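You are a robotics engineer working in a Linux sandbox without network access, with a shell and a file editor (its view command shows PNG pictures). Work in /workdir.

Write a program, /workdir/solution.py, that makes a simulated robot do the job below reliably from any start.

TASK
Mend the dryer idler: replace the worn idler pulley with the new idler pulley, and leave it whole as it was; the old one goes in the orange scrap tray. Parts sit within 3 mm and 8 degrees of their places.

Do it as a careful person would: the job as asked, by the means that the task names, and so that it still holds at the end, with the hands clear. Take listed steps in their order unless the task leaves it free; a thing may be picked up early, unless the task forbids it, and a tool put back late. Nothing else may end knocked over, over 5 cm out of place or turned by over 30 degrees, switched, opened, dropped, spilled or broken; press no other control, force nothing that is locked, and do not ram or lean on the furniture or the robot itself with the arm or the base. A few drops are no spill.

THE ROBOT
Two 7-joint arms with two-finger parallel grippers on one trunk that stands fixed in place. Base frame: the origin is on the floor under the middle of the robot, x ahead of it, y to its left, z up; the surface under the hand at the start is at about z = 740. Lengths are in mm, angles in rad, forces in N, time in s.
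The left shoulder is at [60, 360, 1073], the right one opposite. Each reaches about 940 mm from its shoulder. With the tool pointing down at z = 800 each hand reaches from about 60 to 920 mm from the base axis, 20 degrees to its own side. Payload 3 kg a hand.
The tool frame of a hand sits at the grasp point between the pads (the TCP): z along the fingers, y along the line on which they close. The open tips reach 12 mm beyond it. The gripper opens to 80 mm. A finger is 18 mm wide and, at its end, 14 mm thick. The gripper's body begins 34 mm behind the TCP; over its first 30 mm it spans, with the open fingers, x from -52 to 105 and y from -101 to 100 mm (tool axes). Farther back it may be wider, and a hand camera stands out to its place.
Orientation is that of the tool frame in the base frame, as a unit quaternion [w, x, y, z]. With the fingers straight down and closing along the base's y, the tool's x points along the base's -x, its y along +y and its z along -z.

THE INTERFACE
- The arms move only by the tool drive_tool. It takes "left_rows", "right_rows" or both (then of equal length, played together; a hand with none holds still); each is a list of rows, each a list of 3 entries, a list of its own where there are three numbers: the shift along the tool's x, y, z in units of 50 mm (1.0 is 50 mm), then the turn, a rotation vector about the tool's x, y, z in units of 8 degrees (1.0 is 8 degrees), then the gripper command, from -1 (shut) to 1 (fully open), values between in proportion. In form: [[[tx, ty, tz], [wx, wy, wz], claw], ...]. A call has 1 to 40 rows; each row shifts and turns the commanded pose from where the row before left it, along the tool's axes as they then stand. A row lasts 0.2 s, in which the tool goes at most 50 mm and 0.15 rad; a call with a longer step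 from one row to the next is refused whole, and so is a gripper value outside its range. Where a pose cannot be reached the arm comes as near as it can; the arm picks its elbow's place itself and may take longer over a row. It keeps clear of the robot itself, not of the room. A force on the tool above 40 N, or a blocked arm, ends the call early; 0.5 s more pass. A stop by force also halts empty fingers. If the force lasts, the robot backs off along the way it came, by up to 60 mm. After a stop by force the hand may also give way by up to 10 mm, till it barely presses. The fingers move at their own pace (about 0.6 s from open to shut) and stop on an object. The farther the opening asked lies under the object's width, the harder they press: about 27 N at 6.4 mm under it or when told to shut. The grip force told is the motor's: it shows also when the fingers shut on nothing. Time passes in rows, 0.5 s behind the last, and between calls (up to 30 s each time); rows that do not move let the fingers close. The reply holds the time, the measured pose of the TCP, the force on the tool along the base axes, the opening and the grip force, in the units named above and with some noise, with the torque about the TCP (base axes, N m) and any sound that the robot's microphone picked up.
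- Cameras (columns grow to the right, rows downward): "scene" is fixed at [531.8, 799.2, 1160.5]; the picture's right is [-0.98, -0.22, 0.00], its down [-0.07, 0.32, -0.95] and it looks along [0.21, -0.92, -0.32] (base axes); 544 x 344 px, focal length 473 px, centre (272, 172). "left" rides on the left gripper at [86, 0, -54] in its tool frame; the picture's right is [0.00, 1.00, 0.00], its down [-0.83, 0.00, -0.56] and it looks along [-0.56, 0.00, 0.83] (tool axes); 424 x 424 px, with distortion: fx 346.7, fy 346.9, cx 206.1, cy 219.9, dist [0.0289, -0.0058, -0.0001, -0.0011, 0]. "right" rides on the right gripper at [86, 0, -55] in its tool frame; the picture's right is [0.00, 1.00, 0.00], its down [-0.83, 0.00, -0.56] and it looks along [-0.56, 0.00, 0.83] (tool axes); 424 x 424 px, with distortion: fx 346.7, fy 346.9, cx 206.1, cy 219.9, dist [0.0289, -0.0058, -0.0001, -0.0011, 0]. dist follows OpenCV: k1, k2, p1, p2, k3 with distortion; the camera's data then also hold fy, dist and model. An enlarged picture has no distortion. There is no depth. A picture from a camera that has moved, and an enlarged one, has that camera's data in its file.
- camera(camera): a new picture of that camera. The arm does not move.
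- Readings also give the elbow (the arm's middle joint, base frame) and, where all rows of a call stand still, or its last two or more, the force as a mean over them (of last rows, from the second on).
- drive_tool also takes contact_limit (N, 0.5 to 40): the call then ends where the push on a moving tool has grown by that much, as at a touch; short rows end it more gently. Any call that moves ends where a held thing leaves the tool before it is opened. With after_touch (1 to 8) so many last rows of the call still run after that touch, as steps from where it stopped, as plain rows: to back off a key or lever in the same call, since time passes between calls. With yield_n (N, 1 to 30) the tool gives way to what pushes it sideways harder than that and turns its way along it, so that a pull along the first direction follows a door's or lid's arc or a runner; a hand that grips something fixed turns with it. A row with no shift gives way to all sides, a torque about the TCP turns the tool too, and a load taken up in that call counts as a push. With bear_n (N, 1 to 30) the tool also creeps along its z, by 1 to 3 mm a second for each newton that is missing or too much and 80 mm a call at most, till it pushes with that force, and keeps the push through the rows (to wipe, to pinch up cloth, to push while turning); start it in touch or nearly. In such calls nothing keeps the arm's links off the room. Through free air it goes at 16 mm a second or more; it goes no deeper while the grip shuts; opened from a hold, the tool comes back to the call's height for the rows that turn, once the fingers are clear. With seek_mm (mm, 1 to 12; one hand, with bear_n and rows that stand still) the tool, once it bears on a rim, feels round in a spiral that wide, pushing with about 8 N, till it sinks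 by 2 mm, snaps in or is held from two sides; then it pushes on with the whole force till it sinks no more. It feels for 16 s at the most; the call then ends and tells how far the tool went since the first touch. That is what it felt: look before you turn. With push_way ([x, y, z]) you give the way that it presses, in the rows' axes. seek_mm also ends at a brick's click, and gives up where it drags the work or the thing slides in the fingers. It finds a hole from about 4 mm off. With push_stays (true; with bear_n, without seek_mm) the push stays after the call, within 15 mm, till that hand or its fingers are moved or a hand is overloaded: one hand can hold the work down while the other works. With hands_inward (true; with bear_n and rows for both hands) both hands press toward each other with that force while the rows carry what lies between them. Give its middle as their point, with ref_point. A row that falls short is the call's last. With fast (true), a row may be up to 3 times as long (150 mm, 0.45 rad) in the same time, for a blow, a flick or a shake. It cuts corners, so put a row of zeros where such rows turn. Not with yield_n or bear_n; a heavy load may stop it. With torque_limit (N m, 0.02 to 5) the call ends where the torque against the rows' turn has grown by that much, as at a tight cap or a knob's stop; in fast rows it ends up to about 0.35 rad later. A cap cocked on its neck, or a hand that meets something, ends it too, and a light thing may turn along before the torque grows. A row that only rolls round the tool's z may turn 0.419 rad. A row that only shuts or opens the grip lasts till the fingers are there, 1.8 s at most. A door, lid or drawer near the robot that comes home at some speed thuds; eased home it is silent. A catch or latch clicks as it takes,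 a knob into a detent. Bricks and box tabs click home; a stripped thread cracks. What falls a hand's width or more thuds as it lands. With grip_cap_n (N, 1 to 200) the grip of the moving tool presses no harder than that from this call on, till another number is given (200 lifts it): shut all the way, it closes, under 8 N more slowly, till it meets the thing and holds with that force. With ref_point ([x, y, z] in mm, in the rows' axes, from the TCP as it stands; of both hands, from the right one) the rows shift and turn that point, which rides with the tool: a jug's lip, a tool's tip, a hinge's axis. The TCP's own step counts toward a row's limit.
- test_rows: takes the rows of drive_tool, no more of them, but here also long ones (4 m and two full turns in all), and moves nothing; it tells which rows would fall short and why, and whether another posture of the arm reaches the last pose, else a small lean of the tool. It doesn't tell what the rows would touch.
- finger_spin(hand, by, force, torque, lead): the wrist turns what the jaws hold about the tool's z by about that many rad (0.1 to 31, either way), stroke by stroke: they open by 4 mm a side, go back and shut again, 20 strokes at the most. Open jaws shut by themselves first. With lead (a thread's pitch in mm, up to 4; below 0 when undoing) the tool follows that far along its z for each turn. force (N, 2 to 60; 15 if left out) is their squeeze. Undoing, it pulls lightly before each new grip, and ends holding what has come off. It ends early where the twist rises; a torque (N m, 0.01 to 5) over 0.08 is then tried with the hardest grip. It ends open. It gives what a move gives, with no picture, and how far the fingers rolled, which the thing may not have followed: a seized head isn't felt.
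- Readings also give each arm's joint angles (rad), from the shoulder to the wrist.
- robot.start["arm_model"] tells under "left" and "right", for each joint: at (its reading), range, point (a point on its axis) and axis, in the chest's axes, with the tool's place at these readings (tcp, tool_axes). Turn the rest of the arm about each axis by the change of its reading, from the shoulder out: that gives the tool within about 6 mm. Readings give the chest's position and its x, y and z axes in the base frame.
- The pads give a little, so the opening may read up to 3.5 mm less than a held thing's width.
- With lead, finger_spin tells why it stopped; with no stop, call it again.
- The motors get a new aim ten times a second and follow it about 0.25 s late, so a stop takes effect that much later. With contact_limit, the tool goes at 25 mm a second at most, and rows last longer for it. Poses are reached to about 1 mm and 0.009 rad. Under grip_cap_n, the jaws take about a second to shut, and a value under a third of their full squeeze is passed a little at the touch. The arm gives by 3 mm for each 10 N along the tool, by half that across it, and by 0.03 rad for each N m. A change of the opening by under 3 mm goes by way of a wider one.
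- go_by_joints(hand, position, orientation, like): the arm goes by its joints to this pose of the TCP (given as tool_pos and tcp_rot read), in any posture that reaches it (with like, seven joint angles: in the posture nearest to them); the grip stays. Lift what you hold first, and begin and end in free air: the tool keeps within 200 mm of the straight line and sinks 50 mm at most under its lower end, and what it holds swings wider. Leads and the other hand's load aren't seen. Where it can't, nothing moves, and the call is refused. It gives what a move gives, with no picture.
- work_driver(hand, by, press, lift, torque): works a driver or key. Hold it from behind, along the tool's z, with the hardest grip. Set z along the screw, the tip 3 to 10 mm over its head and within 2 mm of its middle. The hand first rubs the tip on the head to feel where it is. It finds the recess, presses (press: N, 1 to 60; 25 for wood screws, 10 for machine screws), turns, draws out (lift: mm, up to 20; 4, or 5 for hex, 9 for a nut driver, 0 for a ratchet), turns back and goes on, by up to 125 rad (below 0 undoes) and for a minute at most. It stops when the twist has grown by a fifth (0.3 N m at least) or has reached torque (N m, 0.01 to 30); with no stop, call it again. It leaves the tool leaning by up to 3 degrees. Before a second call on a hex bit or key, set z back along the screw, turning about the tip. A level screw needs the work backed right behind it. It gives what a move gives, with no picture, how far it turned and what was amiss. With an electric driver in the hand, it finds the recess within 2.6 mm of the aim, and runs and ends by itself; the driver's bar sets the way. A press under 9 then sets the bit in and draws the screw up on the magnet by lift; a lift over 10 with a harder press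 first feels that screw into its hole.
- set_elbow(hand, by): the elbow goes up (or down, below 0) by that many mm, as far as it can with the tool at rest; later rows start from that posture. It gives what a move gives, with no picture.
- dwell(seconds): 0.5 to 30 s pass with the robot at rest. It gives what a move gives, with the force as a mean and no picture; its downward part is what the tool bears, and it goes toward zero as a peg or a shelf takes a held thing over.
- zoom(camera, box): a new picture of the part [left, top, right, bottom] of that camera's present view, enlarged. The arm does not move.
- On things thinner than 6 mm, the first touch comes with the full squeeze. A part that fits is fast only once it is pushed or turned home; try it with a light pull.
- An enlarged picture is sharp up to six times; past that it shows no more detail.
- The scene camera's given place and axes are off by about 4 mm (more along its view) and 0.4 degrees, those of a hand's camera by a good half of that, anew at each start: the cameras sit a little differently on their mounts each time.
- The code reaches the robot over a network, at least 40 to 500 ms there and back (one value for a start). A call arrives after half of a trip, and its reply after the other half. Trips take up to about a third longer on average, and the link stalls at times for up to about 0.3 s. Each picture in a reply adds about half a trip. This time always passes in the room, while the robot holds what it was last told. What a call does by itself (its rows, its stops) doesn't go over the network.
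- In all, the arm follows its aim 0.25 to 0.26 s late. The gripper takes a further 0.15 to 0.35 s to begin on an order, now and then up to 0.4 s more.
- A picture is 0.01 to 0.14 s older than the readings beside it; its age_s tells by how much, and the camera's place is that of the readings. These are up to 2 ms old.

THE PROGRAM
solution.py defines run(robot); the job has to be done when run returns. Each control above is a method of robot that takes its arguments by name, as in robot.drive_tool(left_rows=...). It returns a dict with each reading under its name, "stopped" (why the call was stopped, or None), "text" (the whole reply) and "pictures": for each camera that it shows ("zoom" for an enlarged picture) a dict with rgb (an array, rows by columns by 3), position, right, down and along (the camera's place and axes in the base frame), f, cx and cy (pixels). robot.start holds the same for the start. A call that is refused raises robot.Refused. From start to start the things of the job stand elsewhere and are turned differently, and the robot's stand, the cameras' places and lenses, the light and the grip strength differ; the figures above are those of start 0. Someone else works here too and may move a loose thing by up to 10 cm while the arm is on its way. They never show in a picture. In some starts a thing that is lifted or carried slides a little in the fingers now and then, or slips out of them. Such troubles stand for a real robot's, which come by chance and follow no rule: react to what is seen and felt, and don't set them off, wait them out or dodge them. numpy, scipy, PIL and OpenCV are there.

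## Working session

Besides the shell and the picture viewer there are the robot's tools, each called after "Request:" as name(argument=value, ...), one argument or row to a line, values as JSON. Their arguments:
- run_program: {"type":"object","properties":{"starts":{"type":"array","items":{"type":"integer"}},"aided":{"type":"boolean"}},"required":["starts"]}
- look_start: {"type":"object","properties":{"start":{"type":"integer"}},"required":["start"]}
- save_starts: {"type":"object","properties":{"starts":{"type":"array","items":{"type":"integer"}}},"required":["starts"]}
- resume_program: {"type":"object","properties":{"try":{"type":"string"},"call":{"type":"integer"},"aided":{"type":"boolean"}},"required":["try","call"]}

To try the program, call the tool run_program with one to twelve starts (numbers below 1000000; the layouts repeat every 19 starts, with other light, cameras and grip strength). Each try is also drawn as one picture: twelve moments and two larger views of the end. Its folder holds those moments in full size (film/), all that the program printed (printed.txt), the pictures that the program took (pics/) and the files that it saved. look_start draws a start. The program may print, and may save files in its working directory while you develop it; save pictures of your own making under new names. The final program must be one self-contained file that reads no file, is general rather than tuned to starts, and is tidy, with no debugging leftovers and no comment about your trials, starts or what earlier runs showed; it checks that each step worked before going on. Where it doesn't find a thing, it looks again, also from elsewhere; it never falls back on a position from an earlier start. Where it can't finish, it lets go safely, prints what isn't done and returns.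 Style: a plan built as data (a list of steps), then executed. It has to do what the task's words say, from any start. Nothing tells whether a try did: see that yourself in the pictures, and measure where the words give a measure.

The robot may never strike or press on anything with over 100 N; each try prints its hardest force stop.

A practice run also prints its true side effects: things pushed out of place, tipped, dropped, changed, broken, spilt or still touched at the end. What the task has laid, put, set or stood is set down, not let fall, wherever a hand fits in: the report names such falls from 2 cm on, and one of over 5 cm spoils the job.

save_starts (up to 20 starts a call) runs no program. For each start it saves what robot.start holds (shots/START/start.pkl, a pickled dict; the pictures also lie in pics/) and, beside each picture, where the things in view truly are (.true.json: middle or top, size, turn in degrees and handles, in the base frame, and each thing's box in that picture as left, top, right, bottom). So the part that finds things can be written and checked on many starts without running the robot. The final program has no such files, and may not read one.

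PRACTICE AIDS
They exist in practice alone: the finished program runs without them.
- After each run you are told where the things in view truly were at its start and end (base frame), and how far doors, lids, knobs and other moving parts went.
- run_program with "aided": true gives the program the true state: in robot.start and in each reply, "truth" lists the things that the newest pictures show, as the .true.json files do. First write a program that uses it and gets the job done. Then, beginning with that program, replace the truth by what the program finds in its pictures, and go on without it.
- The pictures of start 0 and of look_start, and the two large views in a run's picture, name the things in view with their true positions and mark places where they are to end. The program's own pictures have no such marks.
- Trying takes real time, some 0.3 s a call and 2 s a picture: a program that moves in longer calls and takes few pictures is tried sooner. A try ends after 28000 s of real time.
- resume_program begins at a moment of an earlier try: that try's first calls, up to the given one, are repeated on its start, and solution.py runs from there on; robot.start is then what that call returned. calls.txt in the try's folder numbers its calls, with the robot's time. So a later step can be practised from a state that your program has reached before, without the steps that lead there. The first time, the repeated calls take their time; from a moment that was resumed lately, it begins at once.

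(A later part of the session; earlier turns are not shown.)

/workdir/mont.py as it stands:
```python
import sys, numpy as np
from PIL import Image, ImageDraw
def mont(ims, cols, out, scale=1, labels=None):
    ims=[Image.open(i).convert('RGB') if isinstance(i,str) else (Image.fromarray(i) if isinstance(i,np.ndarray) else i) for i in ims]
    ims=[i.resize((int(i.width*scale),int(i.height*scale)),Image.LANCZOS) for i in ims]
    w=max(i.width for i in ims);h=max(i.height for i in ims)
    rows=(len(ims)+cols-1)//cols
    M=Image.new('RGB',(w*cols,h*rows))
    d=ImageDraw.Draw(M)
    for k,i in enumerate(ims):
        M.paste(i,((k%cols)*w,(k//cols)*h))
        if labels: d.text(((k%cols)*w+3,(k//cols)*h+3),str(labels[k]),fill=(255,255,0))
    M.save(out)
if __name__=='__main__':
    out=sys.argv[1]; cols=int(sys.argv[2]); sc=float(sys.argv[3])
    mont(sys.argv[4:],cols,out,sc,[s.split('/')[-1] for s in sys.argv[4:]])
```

View /workdir/v/a.png

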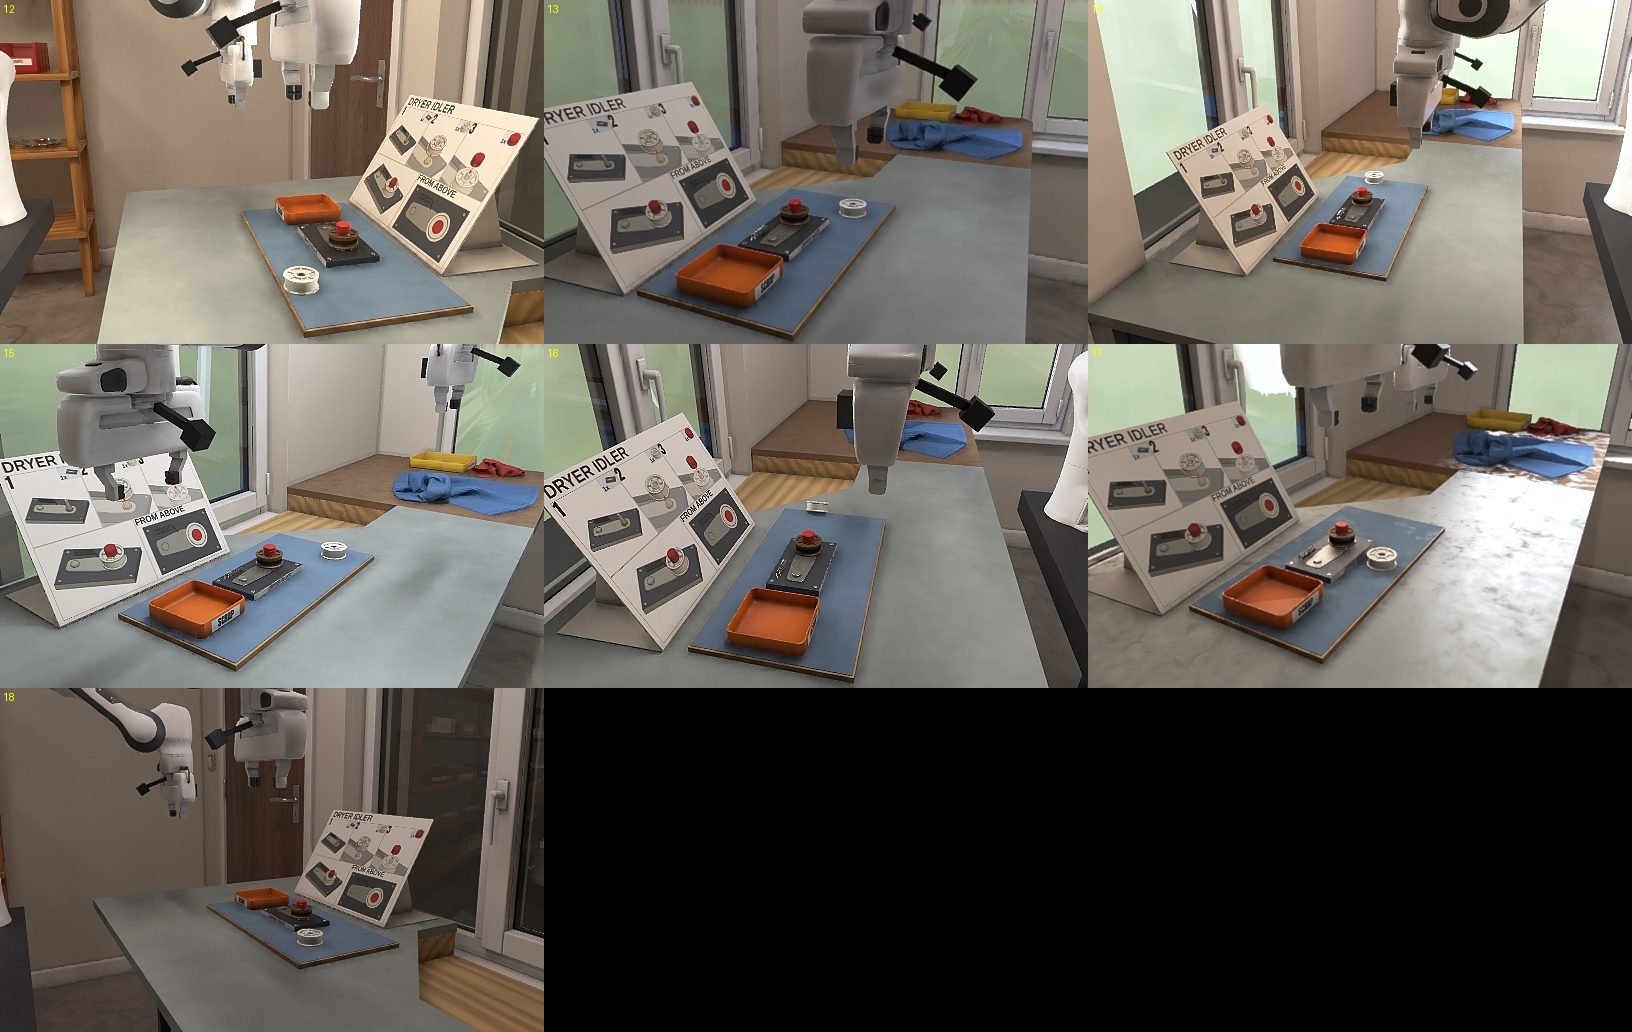

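```bash
cd /workdir; cat > lib0.py <<'E'
import numpy as np, cv2
from scipy.spatial.transform import Rotation as Rot
from PIL import Image
def q2R(q): return Rot.from_quat([q[1],q[2],q[3],q[0]]).as_matrix()
DOWN=np.diag([-1.,1.,-1.])
def Rz(a): return Rot.from_rotvec([0,0,a]).as_matrix()
def Ry(a): return Rot.from_rotvec([0,a,0]).as_matrix()
def Rx(a): return Rot.from_rotvec([a,0,0]).as_matrix()
class Bot:
    def __init__(s,robot):
        s.r=robot; s.last=robot.start; s.claw={'left':1.,'right':1.}; s.n=0
    def pose(s,h): return np.array(s.last[h+'_tool_pos']),q2R(s.last[h+'_tcp_rot'])
    def rows(s,h,p,R,step=40,ang=0.13,claw=None,n=None):
        p0,R0=s.pose(h)
        if R is None: R=R0
        if claw is not None: s.claw[h]=claw
        rv=Rot.from_matrix(R0.T@R).as_rotvec()
        d=np.array(p)-p0
        n=n or max(1,int(np.ceil(max(np.linalg.norm(d)/step,np.linalg.norm(rv)/ang))))
        out=[]
        for i in range(n):
            Ri=R0@Rot.from_rotvec(rv*i/n).as_matrix()
            out.append([list(Ri.T@d/n/50),list(rv/n/np.radians(8)),s.claw[h]])
        return out
    def go(s,h,p,R=None,step=40,claw=None,n=None,**k):
        rows=s.rows(h,p,R,step,claw=claw,n=n)
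        for i in range(0,len(rows),40):
            s.last=s.r.drive_tool(**{h+'_rows':rows[i:i+40]},**k)
            if s.last['stopped']: break
        s.show(h)
        return s.last
    def grip(s,h,c,**k):
        s.claw[h]=c
        s.last=s.r.drive_tool(**{h+'_rows':[[[0,0,0],[0,0,0],c]]},**k); s.show(h); return s.last
    def show(s,h):
        L=s.last
        print(L['t'],h,L[h+'_tool_pos'],L[h+'_tcp_rot'],'F',L[h+'_contact_force'],'T',L[h+'_wrist_torque'],'gap',L[h+'_finger_gap'],L[h+'_grip_force'],L['stopped'],[l for l in L['text'].split('\n') if not l.startswith(('left_','right_','t:','chest'))])
def proj(pic,P):
    d=np.array(P,float)-pic['position']
    z=d@pic['along']
    return np.array([pic['cx']+pic['f']*(d@pic['right'])/z,pic['cy']+pic['f']*(d@pic['down'])/z])
def zoom_at(robot,cam,pic,P,half_mm):
    c=proj(pic,P); z=(np.array(P)-pic['position'])@pic['along']; h=half_mm*pic['f']/z
    H,W=pic['rgb'].shape[:2]
    b=[max(0,c[0]-h),max(0,c[1]-h),min(W,c[0]+h),min(H,c[1]+h)]
    return robot.zoom(camera=cam,box=[int(x) for x in b])
def T(L,name):
    return [t for t in L['truth'] if t['name']==name][0]
E
cat lib0.py > solution.py; cat >> solution.py <<'E'
def run(robot):
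    b=Bot(robot)
    print(robot.start['truth'])
    tr=robot.start['truth']
    cap=np.array(T(robot.start,'red retainer cap')['centre']); new=np.array(T(robot.start,'new idler pulley')['centre'])
    # leaflet
    b.go('left',[cap[0]-120,cap[1]+130,1020],Ry(-0.55)@DOWN)
    r=robot.camera(camera='left'); print(r['text']); 
    for box in ([0,60,212,272],[212,60,424,272],[0,200,212,412],[212,200,424,412]):
        z=robot.zoom(camera='left',box=box)
    print(z['text'], {k:(v if k!='rgb' else v.shape) for k,v in z['pictures']['zoom'].items()})
    b.go('left',[500,330,1020],DOWN)
    b.go('right',new+[0,0,110],DOWN)
    r=robot.camera(camera='right')
    zoom_at(robot,'right',r['pictures']['right'],new,45)
    b.go('right',cap+[0,0,70],DOWN)
    r=robot.camera(camera='right')
    zoom_at(robot,'right',r['pictures']['right'],cap-[0,0,15],45)
    b.go('right',cap+[-100,0,20],Ry(-0.5)@DOWN)
    r=robot.camera(camera='right')
    zoom_at(robot,'right',r['pictures']['right'],cap-[0,0,15],45)
E
```

```text
(no output)
```

Request:
run_program(
  starts=[12],
  aided=true,
)

```text
start 12: the program ran to its end; ended at 11 s after 16 calls; force stops 0; side effects: none; picture: runs/002_start12/film.png
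truly, at the start (base frame, mm): new idler pulley middle [651.0, -144.0, 763.0], turned 76.0 degrees; red retainer cap middle [760.0, -45.0, 804.0], turned -90.0 degrees; worn idler pulley middle [760.0, -45.0, 784.0], turned -90.0 degrees; scrap tray top [760.0, 168.0, 756.0], turned -90.0 degrees; orange scrap tray middle [760.0, 168.0, 767.0], turned -90.0 degrees; idler arm middle [760.0, -10.0, 778.0], turned -90.0 degrees; idler job board middle [750.0, -10.0, 746.0], turned -90.0 degrees; idler leaflet middle [997.0, 59.0, 873.0], turned -91.0 degrees
truly, at the end (base frame, mm): new idler pulley middle [651.0, -144.0, 763.0], turned 76.0 degrees; red retainer cap middle [760.0, -45.0, 804.0], turned -90.0 degrees; worn idler pulley middle [760.0, -45.0, 784.0], turned -90.0 degrees; scrap tray top [760.0, 168.0, 756.0], turned -90.0 degrees; idler arm middle [760.0, -10.0, 778.0], turned -90.0 degrees; idler job board middle [750.0, -10.0, 746.0], turned -90.0 degrees; orange scrap tray middle [760.0, 168.0, 767.0], turned -90.0 degrees; idler leaflet middle [997.0, 59.0, 873.0], turned -91.0 degrees
[{'name': 'new idler pulley', 'centre': [651.0, -144.0, 763.0], 'size': [56.0, 55.0, 22.0], 'yaw': 76.0, 'tilt': 0, 'foot_top_z': [752.0, 774.0]}, {'name': 'red retainer cap', 'centre': [760.0, -45.0, 804.0], 'size': [26.0, 26.0, 16.0], 'yaw': -90.0, 'tilt': 0, 'foot_top_z': [796.0, 812.0]}, {'name': 'worn idler pulley', 'centre': [760.0, -45.0, 784.0], 'size': [56.0, 55.0, 22.0], 'yaw': -90.0, 'tilt': 0, 'foot_top_z': [773.0, 795.0]}, {'name': 'scrap tray', 'top': [760.0, 168.0, 756.0], 'size': [109.0, 119.0], 'yaw': -90.0}, {'name': 'orange scrap tray', 'centre': [760.0, 168.0, 767.0], 'size': [115.0, 125.0, 30.0], 'yaw': -90.0, 'tilt': 0, 'foot_top_z':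 [752.0, 782.0]}, {'name': 'idler arm', 'centre': [760.0, -10.0, 778.0], 'size': [170.0, 100.0, 53.0], 'yaw': -90.0, 'tilt': 0, 'foot_top_z': [752.0, 805.0]}, {'name': 'idler job board', 'centre': [750.0, -10.0, 746.0], 'size': [500.0, 260.0, 12.0], 'yaw': -90.0, 'tilt': 0, 'foot_top_z': [740.0, 752.0]}, {'name': 'idler leaflet', 'centre': [997.0, 59.0, 873.0], 'size': [420.0, 193.0, 265.0], 'yaw': -91.0, 'tilt': 0, 'foot_top_z': [740.0, 1005.0]}]
1.6 left [639.3, 85.9, 1021.5] [0.273, 0.001, 0.962, 0.001] F [0.2, -0.4, -0.1] T [-0.01, 0.02, 0.0] gap 80.2 0.1 None ["left joints allow a turn about the tool's z of: [4.712, -1.047]"]
taken
2.01 times; it has an f, cx and cy of its own {'position': array([ 538.7,   86.7, 1022.9]), 'right': array([ 2.6e-03,  1.0e+00, -6.0e-04]), 'down': array([ 4.108e-01, -4.000e-04,  9.117e-01]), 'along': array([ 0.9117, -0.0025, -0.4108]), 'f': 698.6, 'cx': -11.8, 'cy': 40.0, 'age_s': 0.041, 'rgb': (424, 424, 3)}
4.7 left [497.9, 328.3, 1016.4] [0.0, -0.002, 1.0, -0.003] F [-0.2, 0.2, 0.5] T [-0.02, 0.01, 0.02] gap 80.2 0.0 None ["left joints allow a turn about the tool's z of: [4.538, -2.094]"]
6.6 right [650.8, -140.6, 873.0] [-0.001, 0.0, 1.0, -0.001] F [-1.5, -0.2, 0.2] T [0.01, 0.0, -0.01] gap 80.0 0.1 None ["right joints allow a turn about the tool's z of: [2.269, -4.538]"]
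8.4 right [758.4, -46.6, 873.1] [-0.002, 0.0, 1.0, -0.001] F [-0.4, 0.2, 0.3] T [0.0, 0.01, 0.0] gap 80.0 0.0 None ["right joints allow a turn about the tool's z of: [1.745, -4.363]"]
10.4 right [659.8, -46.3, 826.4] [0.251, 0.0, 0.968, 0.004] F [0.5, 0.4, -0.1] T [-0.01, -0.01, 0.02] gap 80.0 0.2 None ["right joints allow a turn about the tool's z of: [2.269, -5.061]"]
```

```bash
cd /workdir; ls -R runs/002_start12; cat runs/002_start12/calls.txt; python3 mont.py v/a.png 3 1.3 $(ls runs/002_start12/pics/*.png | grep -v 000_)
```

```text
runs/002_start12:
calls.txt
film
film.png
pics
printed.txt
solution.py

runs/002_start12/film:
00_0s.png
01_0s.png
02_0s.png
03_7s.png
04_7s.png
05_7s.png
06_7s.png
07_7s.png
08_7s.png
09_11s.png
10_11s.png
11_11s.png

runs/002_start12/pics:
000_left.json
000_left.png
000_right.json
000_right.png
000_scene.json
000_scene.png
002_left.json
002_left.png
003_zoom.json
003_zoom.png
004_zoom.json
004_zoom.png
005_zoom.json
005_zoom.png
006_zoom.json
006_zoom.png
010_right.json
010_right.png
011_zoom.json
011_zoom.png
013_right.json
013_right.png
014_zoom.json
014_zoom.png
016_right.json
016_right.png
017_zoom.json
017_zoom.png
1 1.6 s drive_tool
2 1.7 s camera
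3 1.9 s zoom
4 2.1 s zoom
5 2.3 s zoom
6 2.5 s zoom
7 4.7 s drive_tool
8 6.6 s drive_tool
9 6.7 s camera
10 6.9 s zoom
11 8.4 s drive_tool
12 8.6 s camera
13 8.8 s zoom
14 10.4 s drive_tool
15 10.5 s camera
16 10.7 s zoom
```

View /workdir/v/a.png

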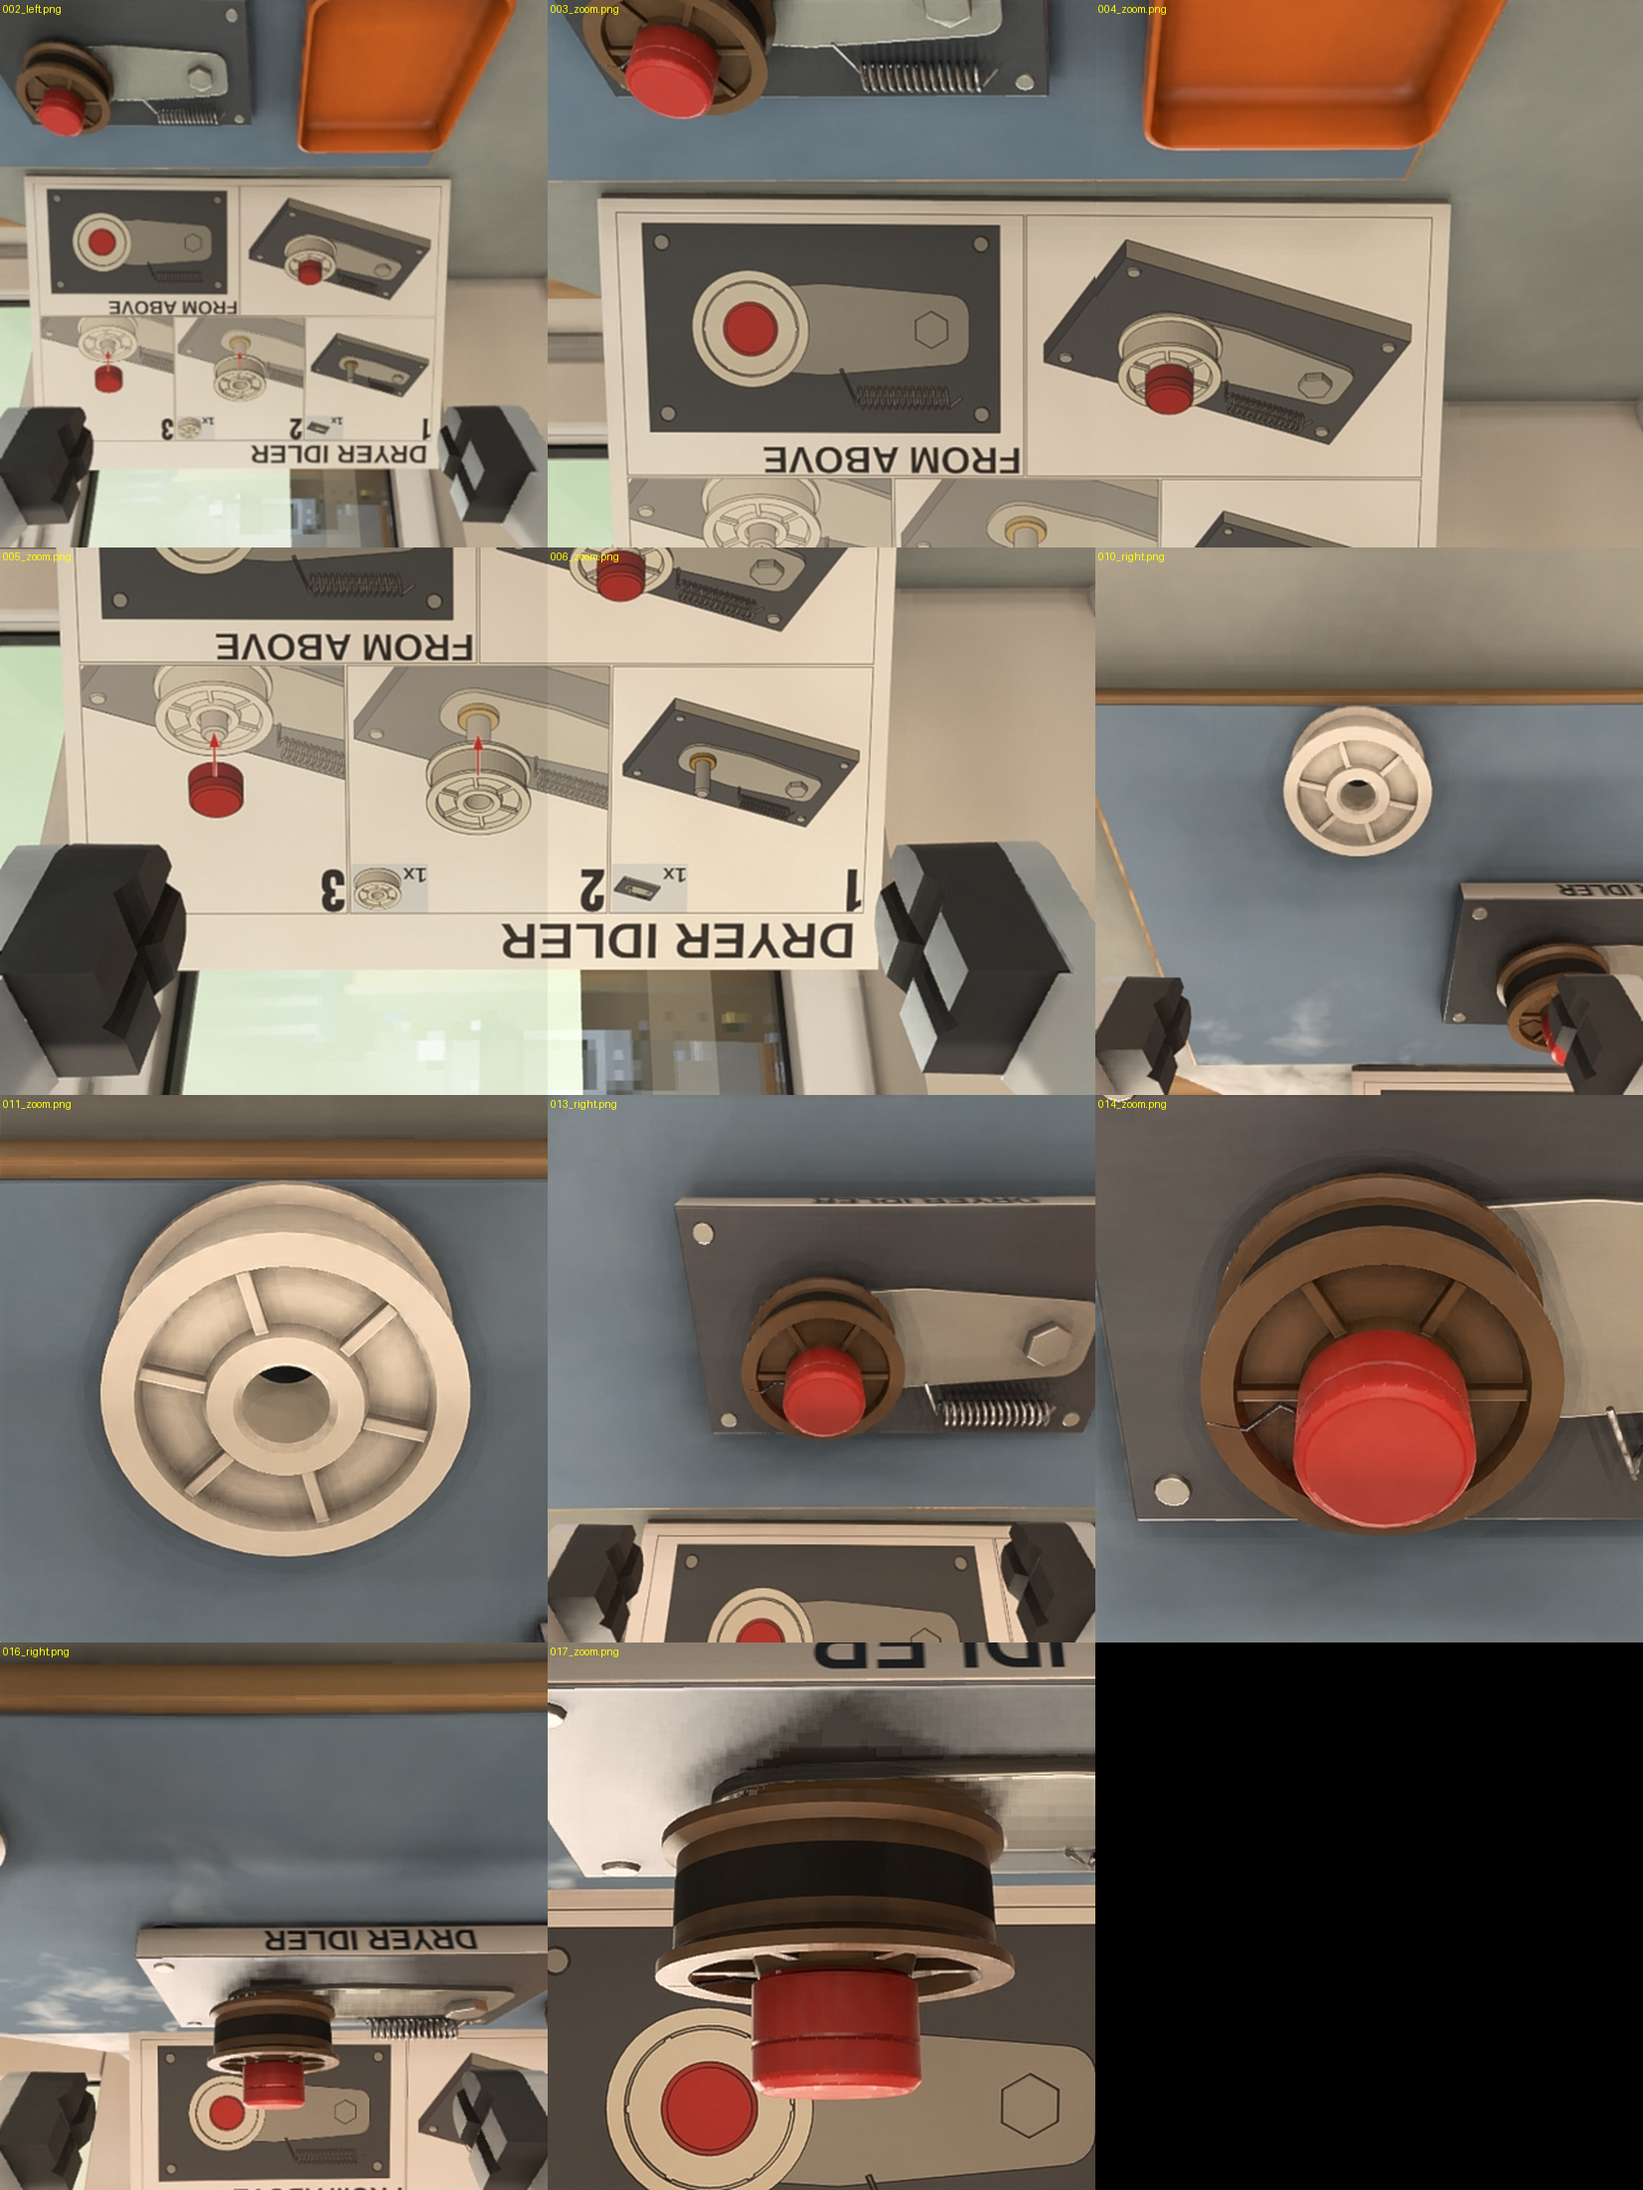

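```bash
cd /workdir; cat lib0.py > solution.py; cat >> solution.py <<'E'
def run(robot):
    b=Bot(robot); h='right'
    cap=np.array(T(robot.start,'red retainer cap')['centre']); new=np.array(T(robot.start,'new idler pulley')['centre'])
    b.go(h,cap+[0,0,70],DOWN)
    for i in range(2):
        b.last=robot.dwell(seconds=0.5); b.show(h)
    b.go(h,cap+[0,0,70],DOWN)
    b.last=robot.dwell(seconds=0.5); b.show(h)
    b.go(h,cap+[0,0,70],DOWN)
    b.last=robot.dwell(seconds=0.5); b.show(h)
    b.grip(h,-1); r=robot.camera(camera=h); robot.zoom(camera=h,box=[130,270,284,424])
    b.grip(h,0.2); r=robot.camera(camera=h); robot.zoom(camera=h,box=[60,290,190,420])
    b.go(h,cap+[0,0,6],DOWN,step=15)
    b.go(h,cap+[0,0,6],DOWN,step=15)
    r=robot.camera(camera=h); robot.zoom(camera=h,box=[106,224,306,424])
    b.grip(h,-1)
    b.last=robot.dwell(seconds=0.5); b.show(h)
    r=robot.camera(camera=h); robot.zoom(camera=h,box=[106,224,306,424])
    for i in range(10):
        b.last=robot.drive_tool(right_rows=[[[0,0,-1.5/50],[0,0,0],-1]]); b.show(h)
    b.go(h,cap+[0,0,50],DOWN,step=15)
    r=robot.camera(camera=h); robot.zoom(camera=h,box=[106,224,306,424]); print(r['truth'])
    b.go(h,cap+[-20,0,50],DOWN,step=15)
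    r=robot.camera(camera=h); zoom_at(robot,h,r['pictures'][h],cap,25)
    # look at the cap from the other hand
    b.go(h,[600,-50,900],Rx(0.9)@DOWN)
    b.go('left',[600,130,880],Rz(-np.pi/2)@Ry(-0.7)@DOWN)
    r=robot.camera(camera='left'); zoom_at(robot,'left',r['pictures']['left'],[600,-50,900],40)
E
```

```text
(no output)
```

Request:
run_program(
  starts=[0],
  aided=true,
)

```text
start 0: the program ran to its end; ended at 32 s after 41 calls; force stops 0; side effects: idler retainer is still touched; picture: runs/003_start0/film.png
truly, at the start (base frame, mm): new idler pulley middle [742.0, -196.0, 763.0], turned -172.0 degrees; red retainer cap middle [710.0, -45.0, 804.0], turned -90.0 degrees; worn idler pulley middle [710.0, -45.0, 784.0], turned -90.0 degrees; scrap tray top [710.0, 168.0, 756.0], turned -90.0 degrees; orange scrap tray middle [710.0, 168.0, 767.0], turned -90.0 degrees; idler arm middle [710.0, -10.0, 778.0], turned -90.0 degrees; idler job board middle [700.0, -10.0, 746.0], turned -90.0 degrees
truly, at the end (base frame, mm): new idler pulley middle [742.0, -196.0, 763.0], turned -172.0 degrees; red retainer cap middle [599.0, -44.0, 896.0], turned -90.0 degrees; worn idler pulley middle [710.0, -45.0, 784.0], turned -90.0 degrees; scrap tray top [710.0, 168.0, 756.0], turned -90.0 degrees; orange scrap tray middle [710.0, 168.0, 767.0], turned -90.0 degrees; idler arm middle [710.0, -10.0, 778.0], turned -90.0 degrees; idler job board middle [700.0, -10.0, 746.0], turned -90.0 degrees; idler leaflet middle [953.0, 141.0, 873.0], turned -92.0 degrees
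 gap 25.3 26.5 None ["right joints allow a turn about the tool's z of: [1.92, -4.538]"]
22.5 right [709.5, -45.7, 822.0] [0.0, 0.0, 1.0, 0.0] F [-0.7, 0.1, -0.5] T [0.0, 0.0, -0.01] gap 25.3 27.0 None ["right joints allow a turn about the tool's z of: [1.92, -4.538]"]
23.3 right [709.5, -45.9, 823.2] [0.0, 0.0, 1.0, 0.0] F [-0.3, -0.3, -1.2] T [-0.02, 0.01, -0.02] gap 25.3 26.5 None ["right joints allow a turn about the tool's z of: [1.92, -4.538]"]
24.0 right [709.5, -46.0, 824.3] [0.0, 0.0, 1.0, 0.0] F [0.2, -0.1, 0.3] T [-0.01, 0.0, -0.03] gap 25.3 27.2 None ["right joints allow a turn about the tool's z of: [1.92, -4.538]"]
25.0 right [711.5, -44.7, 854.8] [0.0, 0.0, 1.0, 0.0] F [-0.7, 0.8, -0.4] T [-0.01, -0.01, -0.01] gap 25.3 26.7 None ["right joints allow a turn about the tool's z of: [1.92, -4.538]"]
[{'name': 'new idler pulley', 'centre': [742.0, -196.0, 763.0], 'size': [56.0, 55.0, 22.0], 'yaw': -172.0, 'tilt': 0, 'foot_top_z': [752.0, 774.0]}, {'name': 'red retainer cap', 'centre': [712.0, -45.0, 848.0], 'size': [26.0, 26.0, 16.0], 'yaw': -90.0, 'tilt': 0, 'foot_top_z': [840.0, 856.0]}, {'name': 'worn idler pulley', 'centre': [710.0, -45.0, 784.0], 'size': [56.0, 55.0, 22.0], 'yaw': -90.0, 'tilt': 0, 'foot_top_z': [773.0, 795.0]}, {'name': 'scrap tray', 'top': [710.0, 168.0, 756.0], 'size': [109.0, 119.0], 'yaw': -90.0}, {'name': 'idler arm', 'centre': [710.0, -10.0, 778.0], 'size': [170.0, 100.0, 53.0], 'yaw': -90.0, 'tilt': 0, 'foot_top_z': [752.0, 805.0]}, {'name': 'idler job board', 'centre': [700.0, -10.0, 746.0], 'size': [500.0, 260.0, 12.0], 'yaw': -90.0, 'tilt': 0, 'foot_top_z': [740.0, 752.0]}, {'name': 'orange scrap tray', 'centre': [710.0, 168.0, 767.0], 'size': [115.0, 125.0, 30.0], 'yaw': -90.0, 'tilt': 0, 'foot_top_z': [752.0, 782.0]}, {'name':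 'idler leaflet', 'centre': [953.0, 141.0, 873.0], 'size': [420.0, 193.0, 265.0], 'yaw': -92.0, 'tilt': 0, 'foot_top_z': [740.0, 1005.0]}]
26.1 right [689.8, -45.0, 853.5] [0.0, -0.001, 1.0, 0.0] F [-0.1, 0.3, -0.7] T [0.01, 0.0, 0.02] gap 25.3 27.2 None ["right joints allow a turn about the tool's z of: [1.745, -4.538]"]
28.3 right [599.3, -47.9, 900.8] [0.001, 0.004, 0.901, 0.434] F [0.6, 1.3, -0.4] T [0.0, 0.04, 0.01] gap 25.3 27.2 None ["right joints allow a turn about the tool's z of: [2.618, -4.538]"]
31.4 left [600.4, 130.2, 880.4] [0.242, 0.664, 0.664, -0.242] F [0.9, 0.1, 0.0] T [0.03, 0.0, -0.05] gap 79.9 0.0 None ["left joints allow a turn about the tool's z of: [2.793, -4.189]"]
```

```bash
cd /workdir; sed -i "s/if not l.startswith(('left_','right_','t:','chest'))/if not l.startswith(('left_','right_','t:','chest','left joints','right joints'))/" lib0.py; cut -c1-170 runs/003_start0/printed.txt | sed 's/\["right joints.*//' | head -24;  python3 mont.py v/a.png 4 1 $(ls runs/003_start0/pics/*.png | grep -v 000_)
```

```text
2.1 right [711.1, -47.2, 872.9] [-0.001, 0.0, 1.0, -0.001] F [0.8, -0.5, -0.2] T [0.03, 0.04, -0.01] gap 79.9 0.1 None 
3.2 right [710.8, -47.0, 872.7] [0.0, -0.001, 1.0, 0.0] F [-0.5, 1.0, -0.4] T [0.01, 0.02, 0.0] gap 79.9 0.1 None []
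4.3 right [710.8, -47.0, 872.7] [0.0, -0.001, 1.0, 0.0] F [0.3, 0.0, 0.0] T [-0.03, 0.03, 0.02] gap 79.9 0.1 None []
5.0 right [710.5, -44.6, 874.1] [0.0, 0.0, 1.0, 0.0] F [-0.1, -0.4, 0.3] T [-0.01, -0.01, 0.01] gap 79.9 0.1 None 
6.1 right [710.5, -44.6, 874.0] [0.0, 0.0, 1.0, 0.0] F [-0.3, 0.1, -0.5] T [-0.02, 0.0, -0.04] gap 79.9 0.1 None []
6.9 right [709.2, -44.0, 874.1] [0.0, 0.0, 1.0, 0.0] F [0.3, 0.1, 0.4] T [0.02, -0.01, 0.03] gap 79.9 0.0 None 
7.9 right [709.2, -44.0, 874.0] [0.0, 0.0, 1.0, 0.0] F [0.4, -0.4, -0.4] T [0.0, 0.01, -0.01] gap 79.9 0.0 None []
9.3 right [709.2, -44.0, 874.1] [0.0, 0.0, 1.0, 0.0] F [0.3, 1.4, 0.2] T [0.01, -0.02, -0.01] gap 0.1 19.3 None 
10.8 right [709.3, -44.0, 874.1] [0.0, 0.0, 1.0, 0.0] F [0.7, -0.4, 0.2] T [-0.01, 0.01, 0.01] gap 48.4 0.1 None 
12.6 right [709.1, -43.8, 811.6] [0.0, 0.0, 1.0, 0.0] F [-0.4, 0.6, -0.6] T [-0.04, 0.02, 0.0] gap 48.4 0.0 None 
13.3 right [709.3, -45.2, 810.3] [0.0, 0.0, 1.0, 0.0] F [-0.6, -0.3, 0.4] T [0.01, -0.03, -0.01] gap 48.4 0.0 None 
15.2 right [709.3, -44.9, 810.4] [0.0, 0.0, 1.0, 0.0] F [0.2, 2.3, -0.3] T [-0.02, -0.02, -0.06] gap 25.3 26.7 None 
16.2 right [709.3, -44.9, 810.4] [0.0, 0.0, 1.0, 0.0] F [0.6, 2.0, 0.8] T [-0.04, 0.03, 0.02] gap 25.3 27.0 None []
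17.2 right [709.3, -44.9, 810.4] [0.0, -0.001, 1.0, 0.0] F [0.9, 3.4, -2.2] T [-0.01, -0.02, -0.01] gap 25.3 27.3 None 
17.9 right [709.3, -44.9, 810.4] [0.0, 0.0, 1.0, 0.0] F [2.0, 2.0, -3.2] T [0.04, -0.04, 0.01] gap 25.3 27.0 None 
18.7 right [709.3, -44.9, 810.4] [0.0, 0.0, 1.0, 0.0] F [3.0, 2.8, -6.9] T [0.01, -0.05, 0.0] gap 25.3 26.6 None 
19.5 right [709.6, -45.7, 816.9] [0.0, 0.0, 1.0, 0.001] F [-0.6, 2.3, 0.4] T [0.02, 0.01, -0.01] gap 25.3 26.9 None 
20.2 right [709.6, -45.7, 816.9] [0.0, 0.0, 1.0, 0.0] F [-0.6, 1.1, 0.8] T [0.03, 0.01, 0.04] gap 25.3 27.1 None 
21.0 right [709.5, -46.0, 818.2] [0.0, 0.0, 1.0, 0.0] F [-0.5, 0.3, 0.9] T [-0.01, -0.02, 0.0] gap 25.3 27.3 None 
21.8 right [710.5, -45.6, 820.1] [0.0, 0.0, 1.0, 0.0] F [-0.2, -0.1, -0.3] T [-0.03, 0.01, 0.03] gap 25.3 26.5 None 
22.5 right [709.5, -45.7, 822.0] [0.0, 0.0, 1.0, 0.0] F [-0.7, 0.1, -0.5] T [0.0, 0.0, -0.01] gap 25.3 27.0 None 
23.3 right [709.5, -45.9, 823.2] [0.0, 0.0, 1.0, 0.0] F [-0.3, -0.3, -1.2] T [-0.02, 0.01, -0.02] gap 25.3 26.5 None 
24.0 right [709.5, -46.0, 824.3] [0.0, 0.0, 1.0, 0.0] F [0.2, -0.1, 0.3] T [-0.01, 0.0, -0.03] gap 25.3 27.2 None 
25.0 right [711.5, -44.7, 854.8] [0.0, 0.0, 1.0, 0.0] F [-0.7, 0.8, -0.4] T [-0.01, -0.01, -0.01] gap 25.3 26.7 None 
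```

View /workdir/v/a.png

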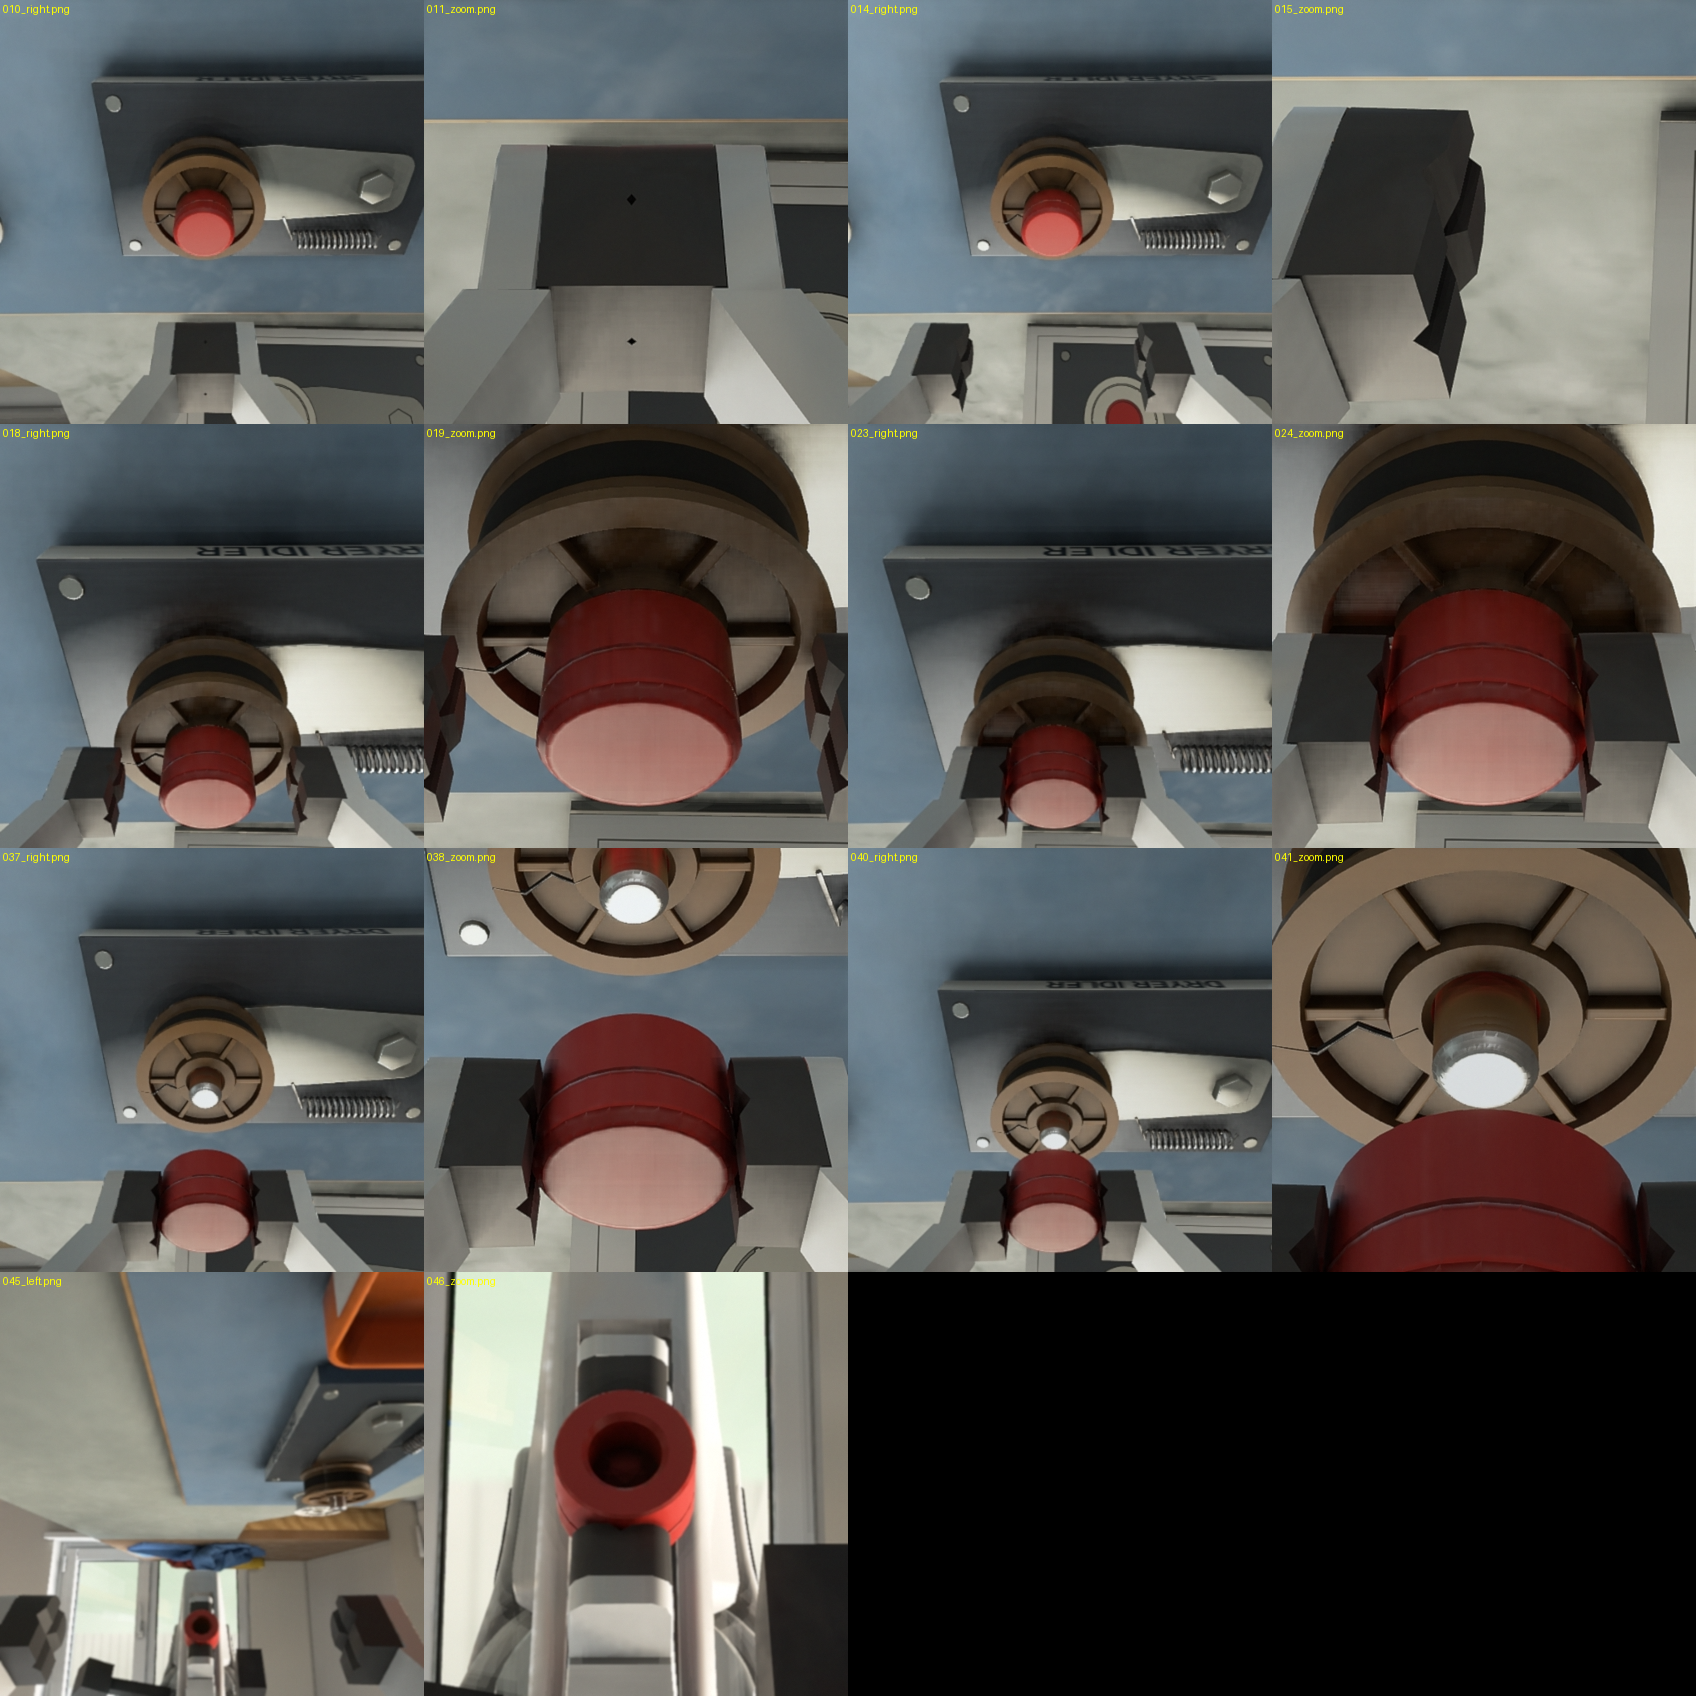

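```bash
cd /workdir; cat lib0.py > solution.py; cat >> solution.py <<'E'
def run(robot):
    b=Bot(robot); h='right'
    cap=np.array(T(robot.start,'red retainer cap')['centre']); new=np.array(T(robot.start,'new idler pulley')['centre'])
    tray=np.array(T(robot.start,'orange scrap tray')['centre'])
    Z=np.array([0,0,1.])
    def fine(h,p,R=DOWN,step=20):
        b.go(h,p,R,step=step)
        for i in range(3):
            if np.linalg.norm(b.pose(h)[0]-p)<0.8: break
            b.go(h,p,R)
    def snap(h,name):
        r=robot.camera(camera=h); robot.zoom(camera=h,box=[86,184,326,424])
        print('   TRUE',[(t['name'],t['centre'],t['tilt']) for t in r['truth'] if name in t['name'] and 'centre' in t])
    b.claw[h]=0.2
    b.go(h,cap+Z*50,DOWN); fine(h,cap+Z*6); b.grip(h,-1)
    b.go(h,cap+Z*30,step=5)
    park=cap+[-95,50,0]; park[2]=760
    b.go(h,park+Z*75,DOWN); b.go(h,park+Z*15,DOWN); b.go(h,park,DOWN,step=3,contact_limit=4); b.grip(h,0.2); 
    b.go(h,park+Z*90,DOWN,claw=1); snap(h,'cap')
    b.go(h,cap+Z*50,DOWN)
    for dz in (-8,-14,-20):
        fine(h,cap+Z*dz); b.grip(h,-1); snap(h,'worn'); b.grip(h,1)
    fine(h,cap-Z*14); b.grip(h,-1)
    b.go(h,cap+Z*30,step=5); snap(h,'worn')
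    p2=cap+[-95,-60,0]; p2[2]=769
    b.go(h,p2+Z*60,DOWN); b.go(h,p2+Z*8,DOWN); b.go(h,p2-Z*5,DOWN,step=3,contact_limit=4); b.grip(h,1)
    b.go(h,p2+Z*80,DOWN); snap(h,'worn')
    b.go(h,cap+Z*40,DOWN); snap(h,'arm')
    b.go(h,new+Z*80,DOWN); fine(h,new+Z*6); snap(h,'new'); b.grip(h,-1); b.go(h,new+Z*75,DOWN); snap(h,'new')
    fine(h,cap+Z*26); snap(h,'new')
    b.go(h,cap-Z*20,step=3,contact_limit=8); snap(h,'new')
    b.grip(h,1); b.go(h,cap+Z*50,DOWN); snap(h,'new')
    b.go(h,park+Z*80,DOWN,claw=0.2); fine(h,park+Z*6); b.grip(h,-1); b.go(h,park+Z*75,DOWN); 
    fine(h,cap+Z*20); snap(h,'cap')
    for i in range(16):
        b.last=robot.drive_tool(right_rows=[[[0,0,1.5/50],[0,0,0],-1]]); b.show(h)
        if b.last['right_contact_force'][2]>25: break
    snap(h,'cap')
    b.grip(h,0.2); b.go(h,cap+Z*60,DOWN); snap(h,'cap')
E
```

```text
(no output)
```

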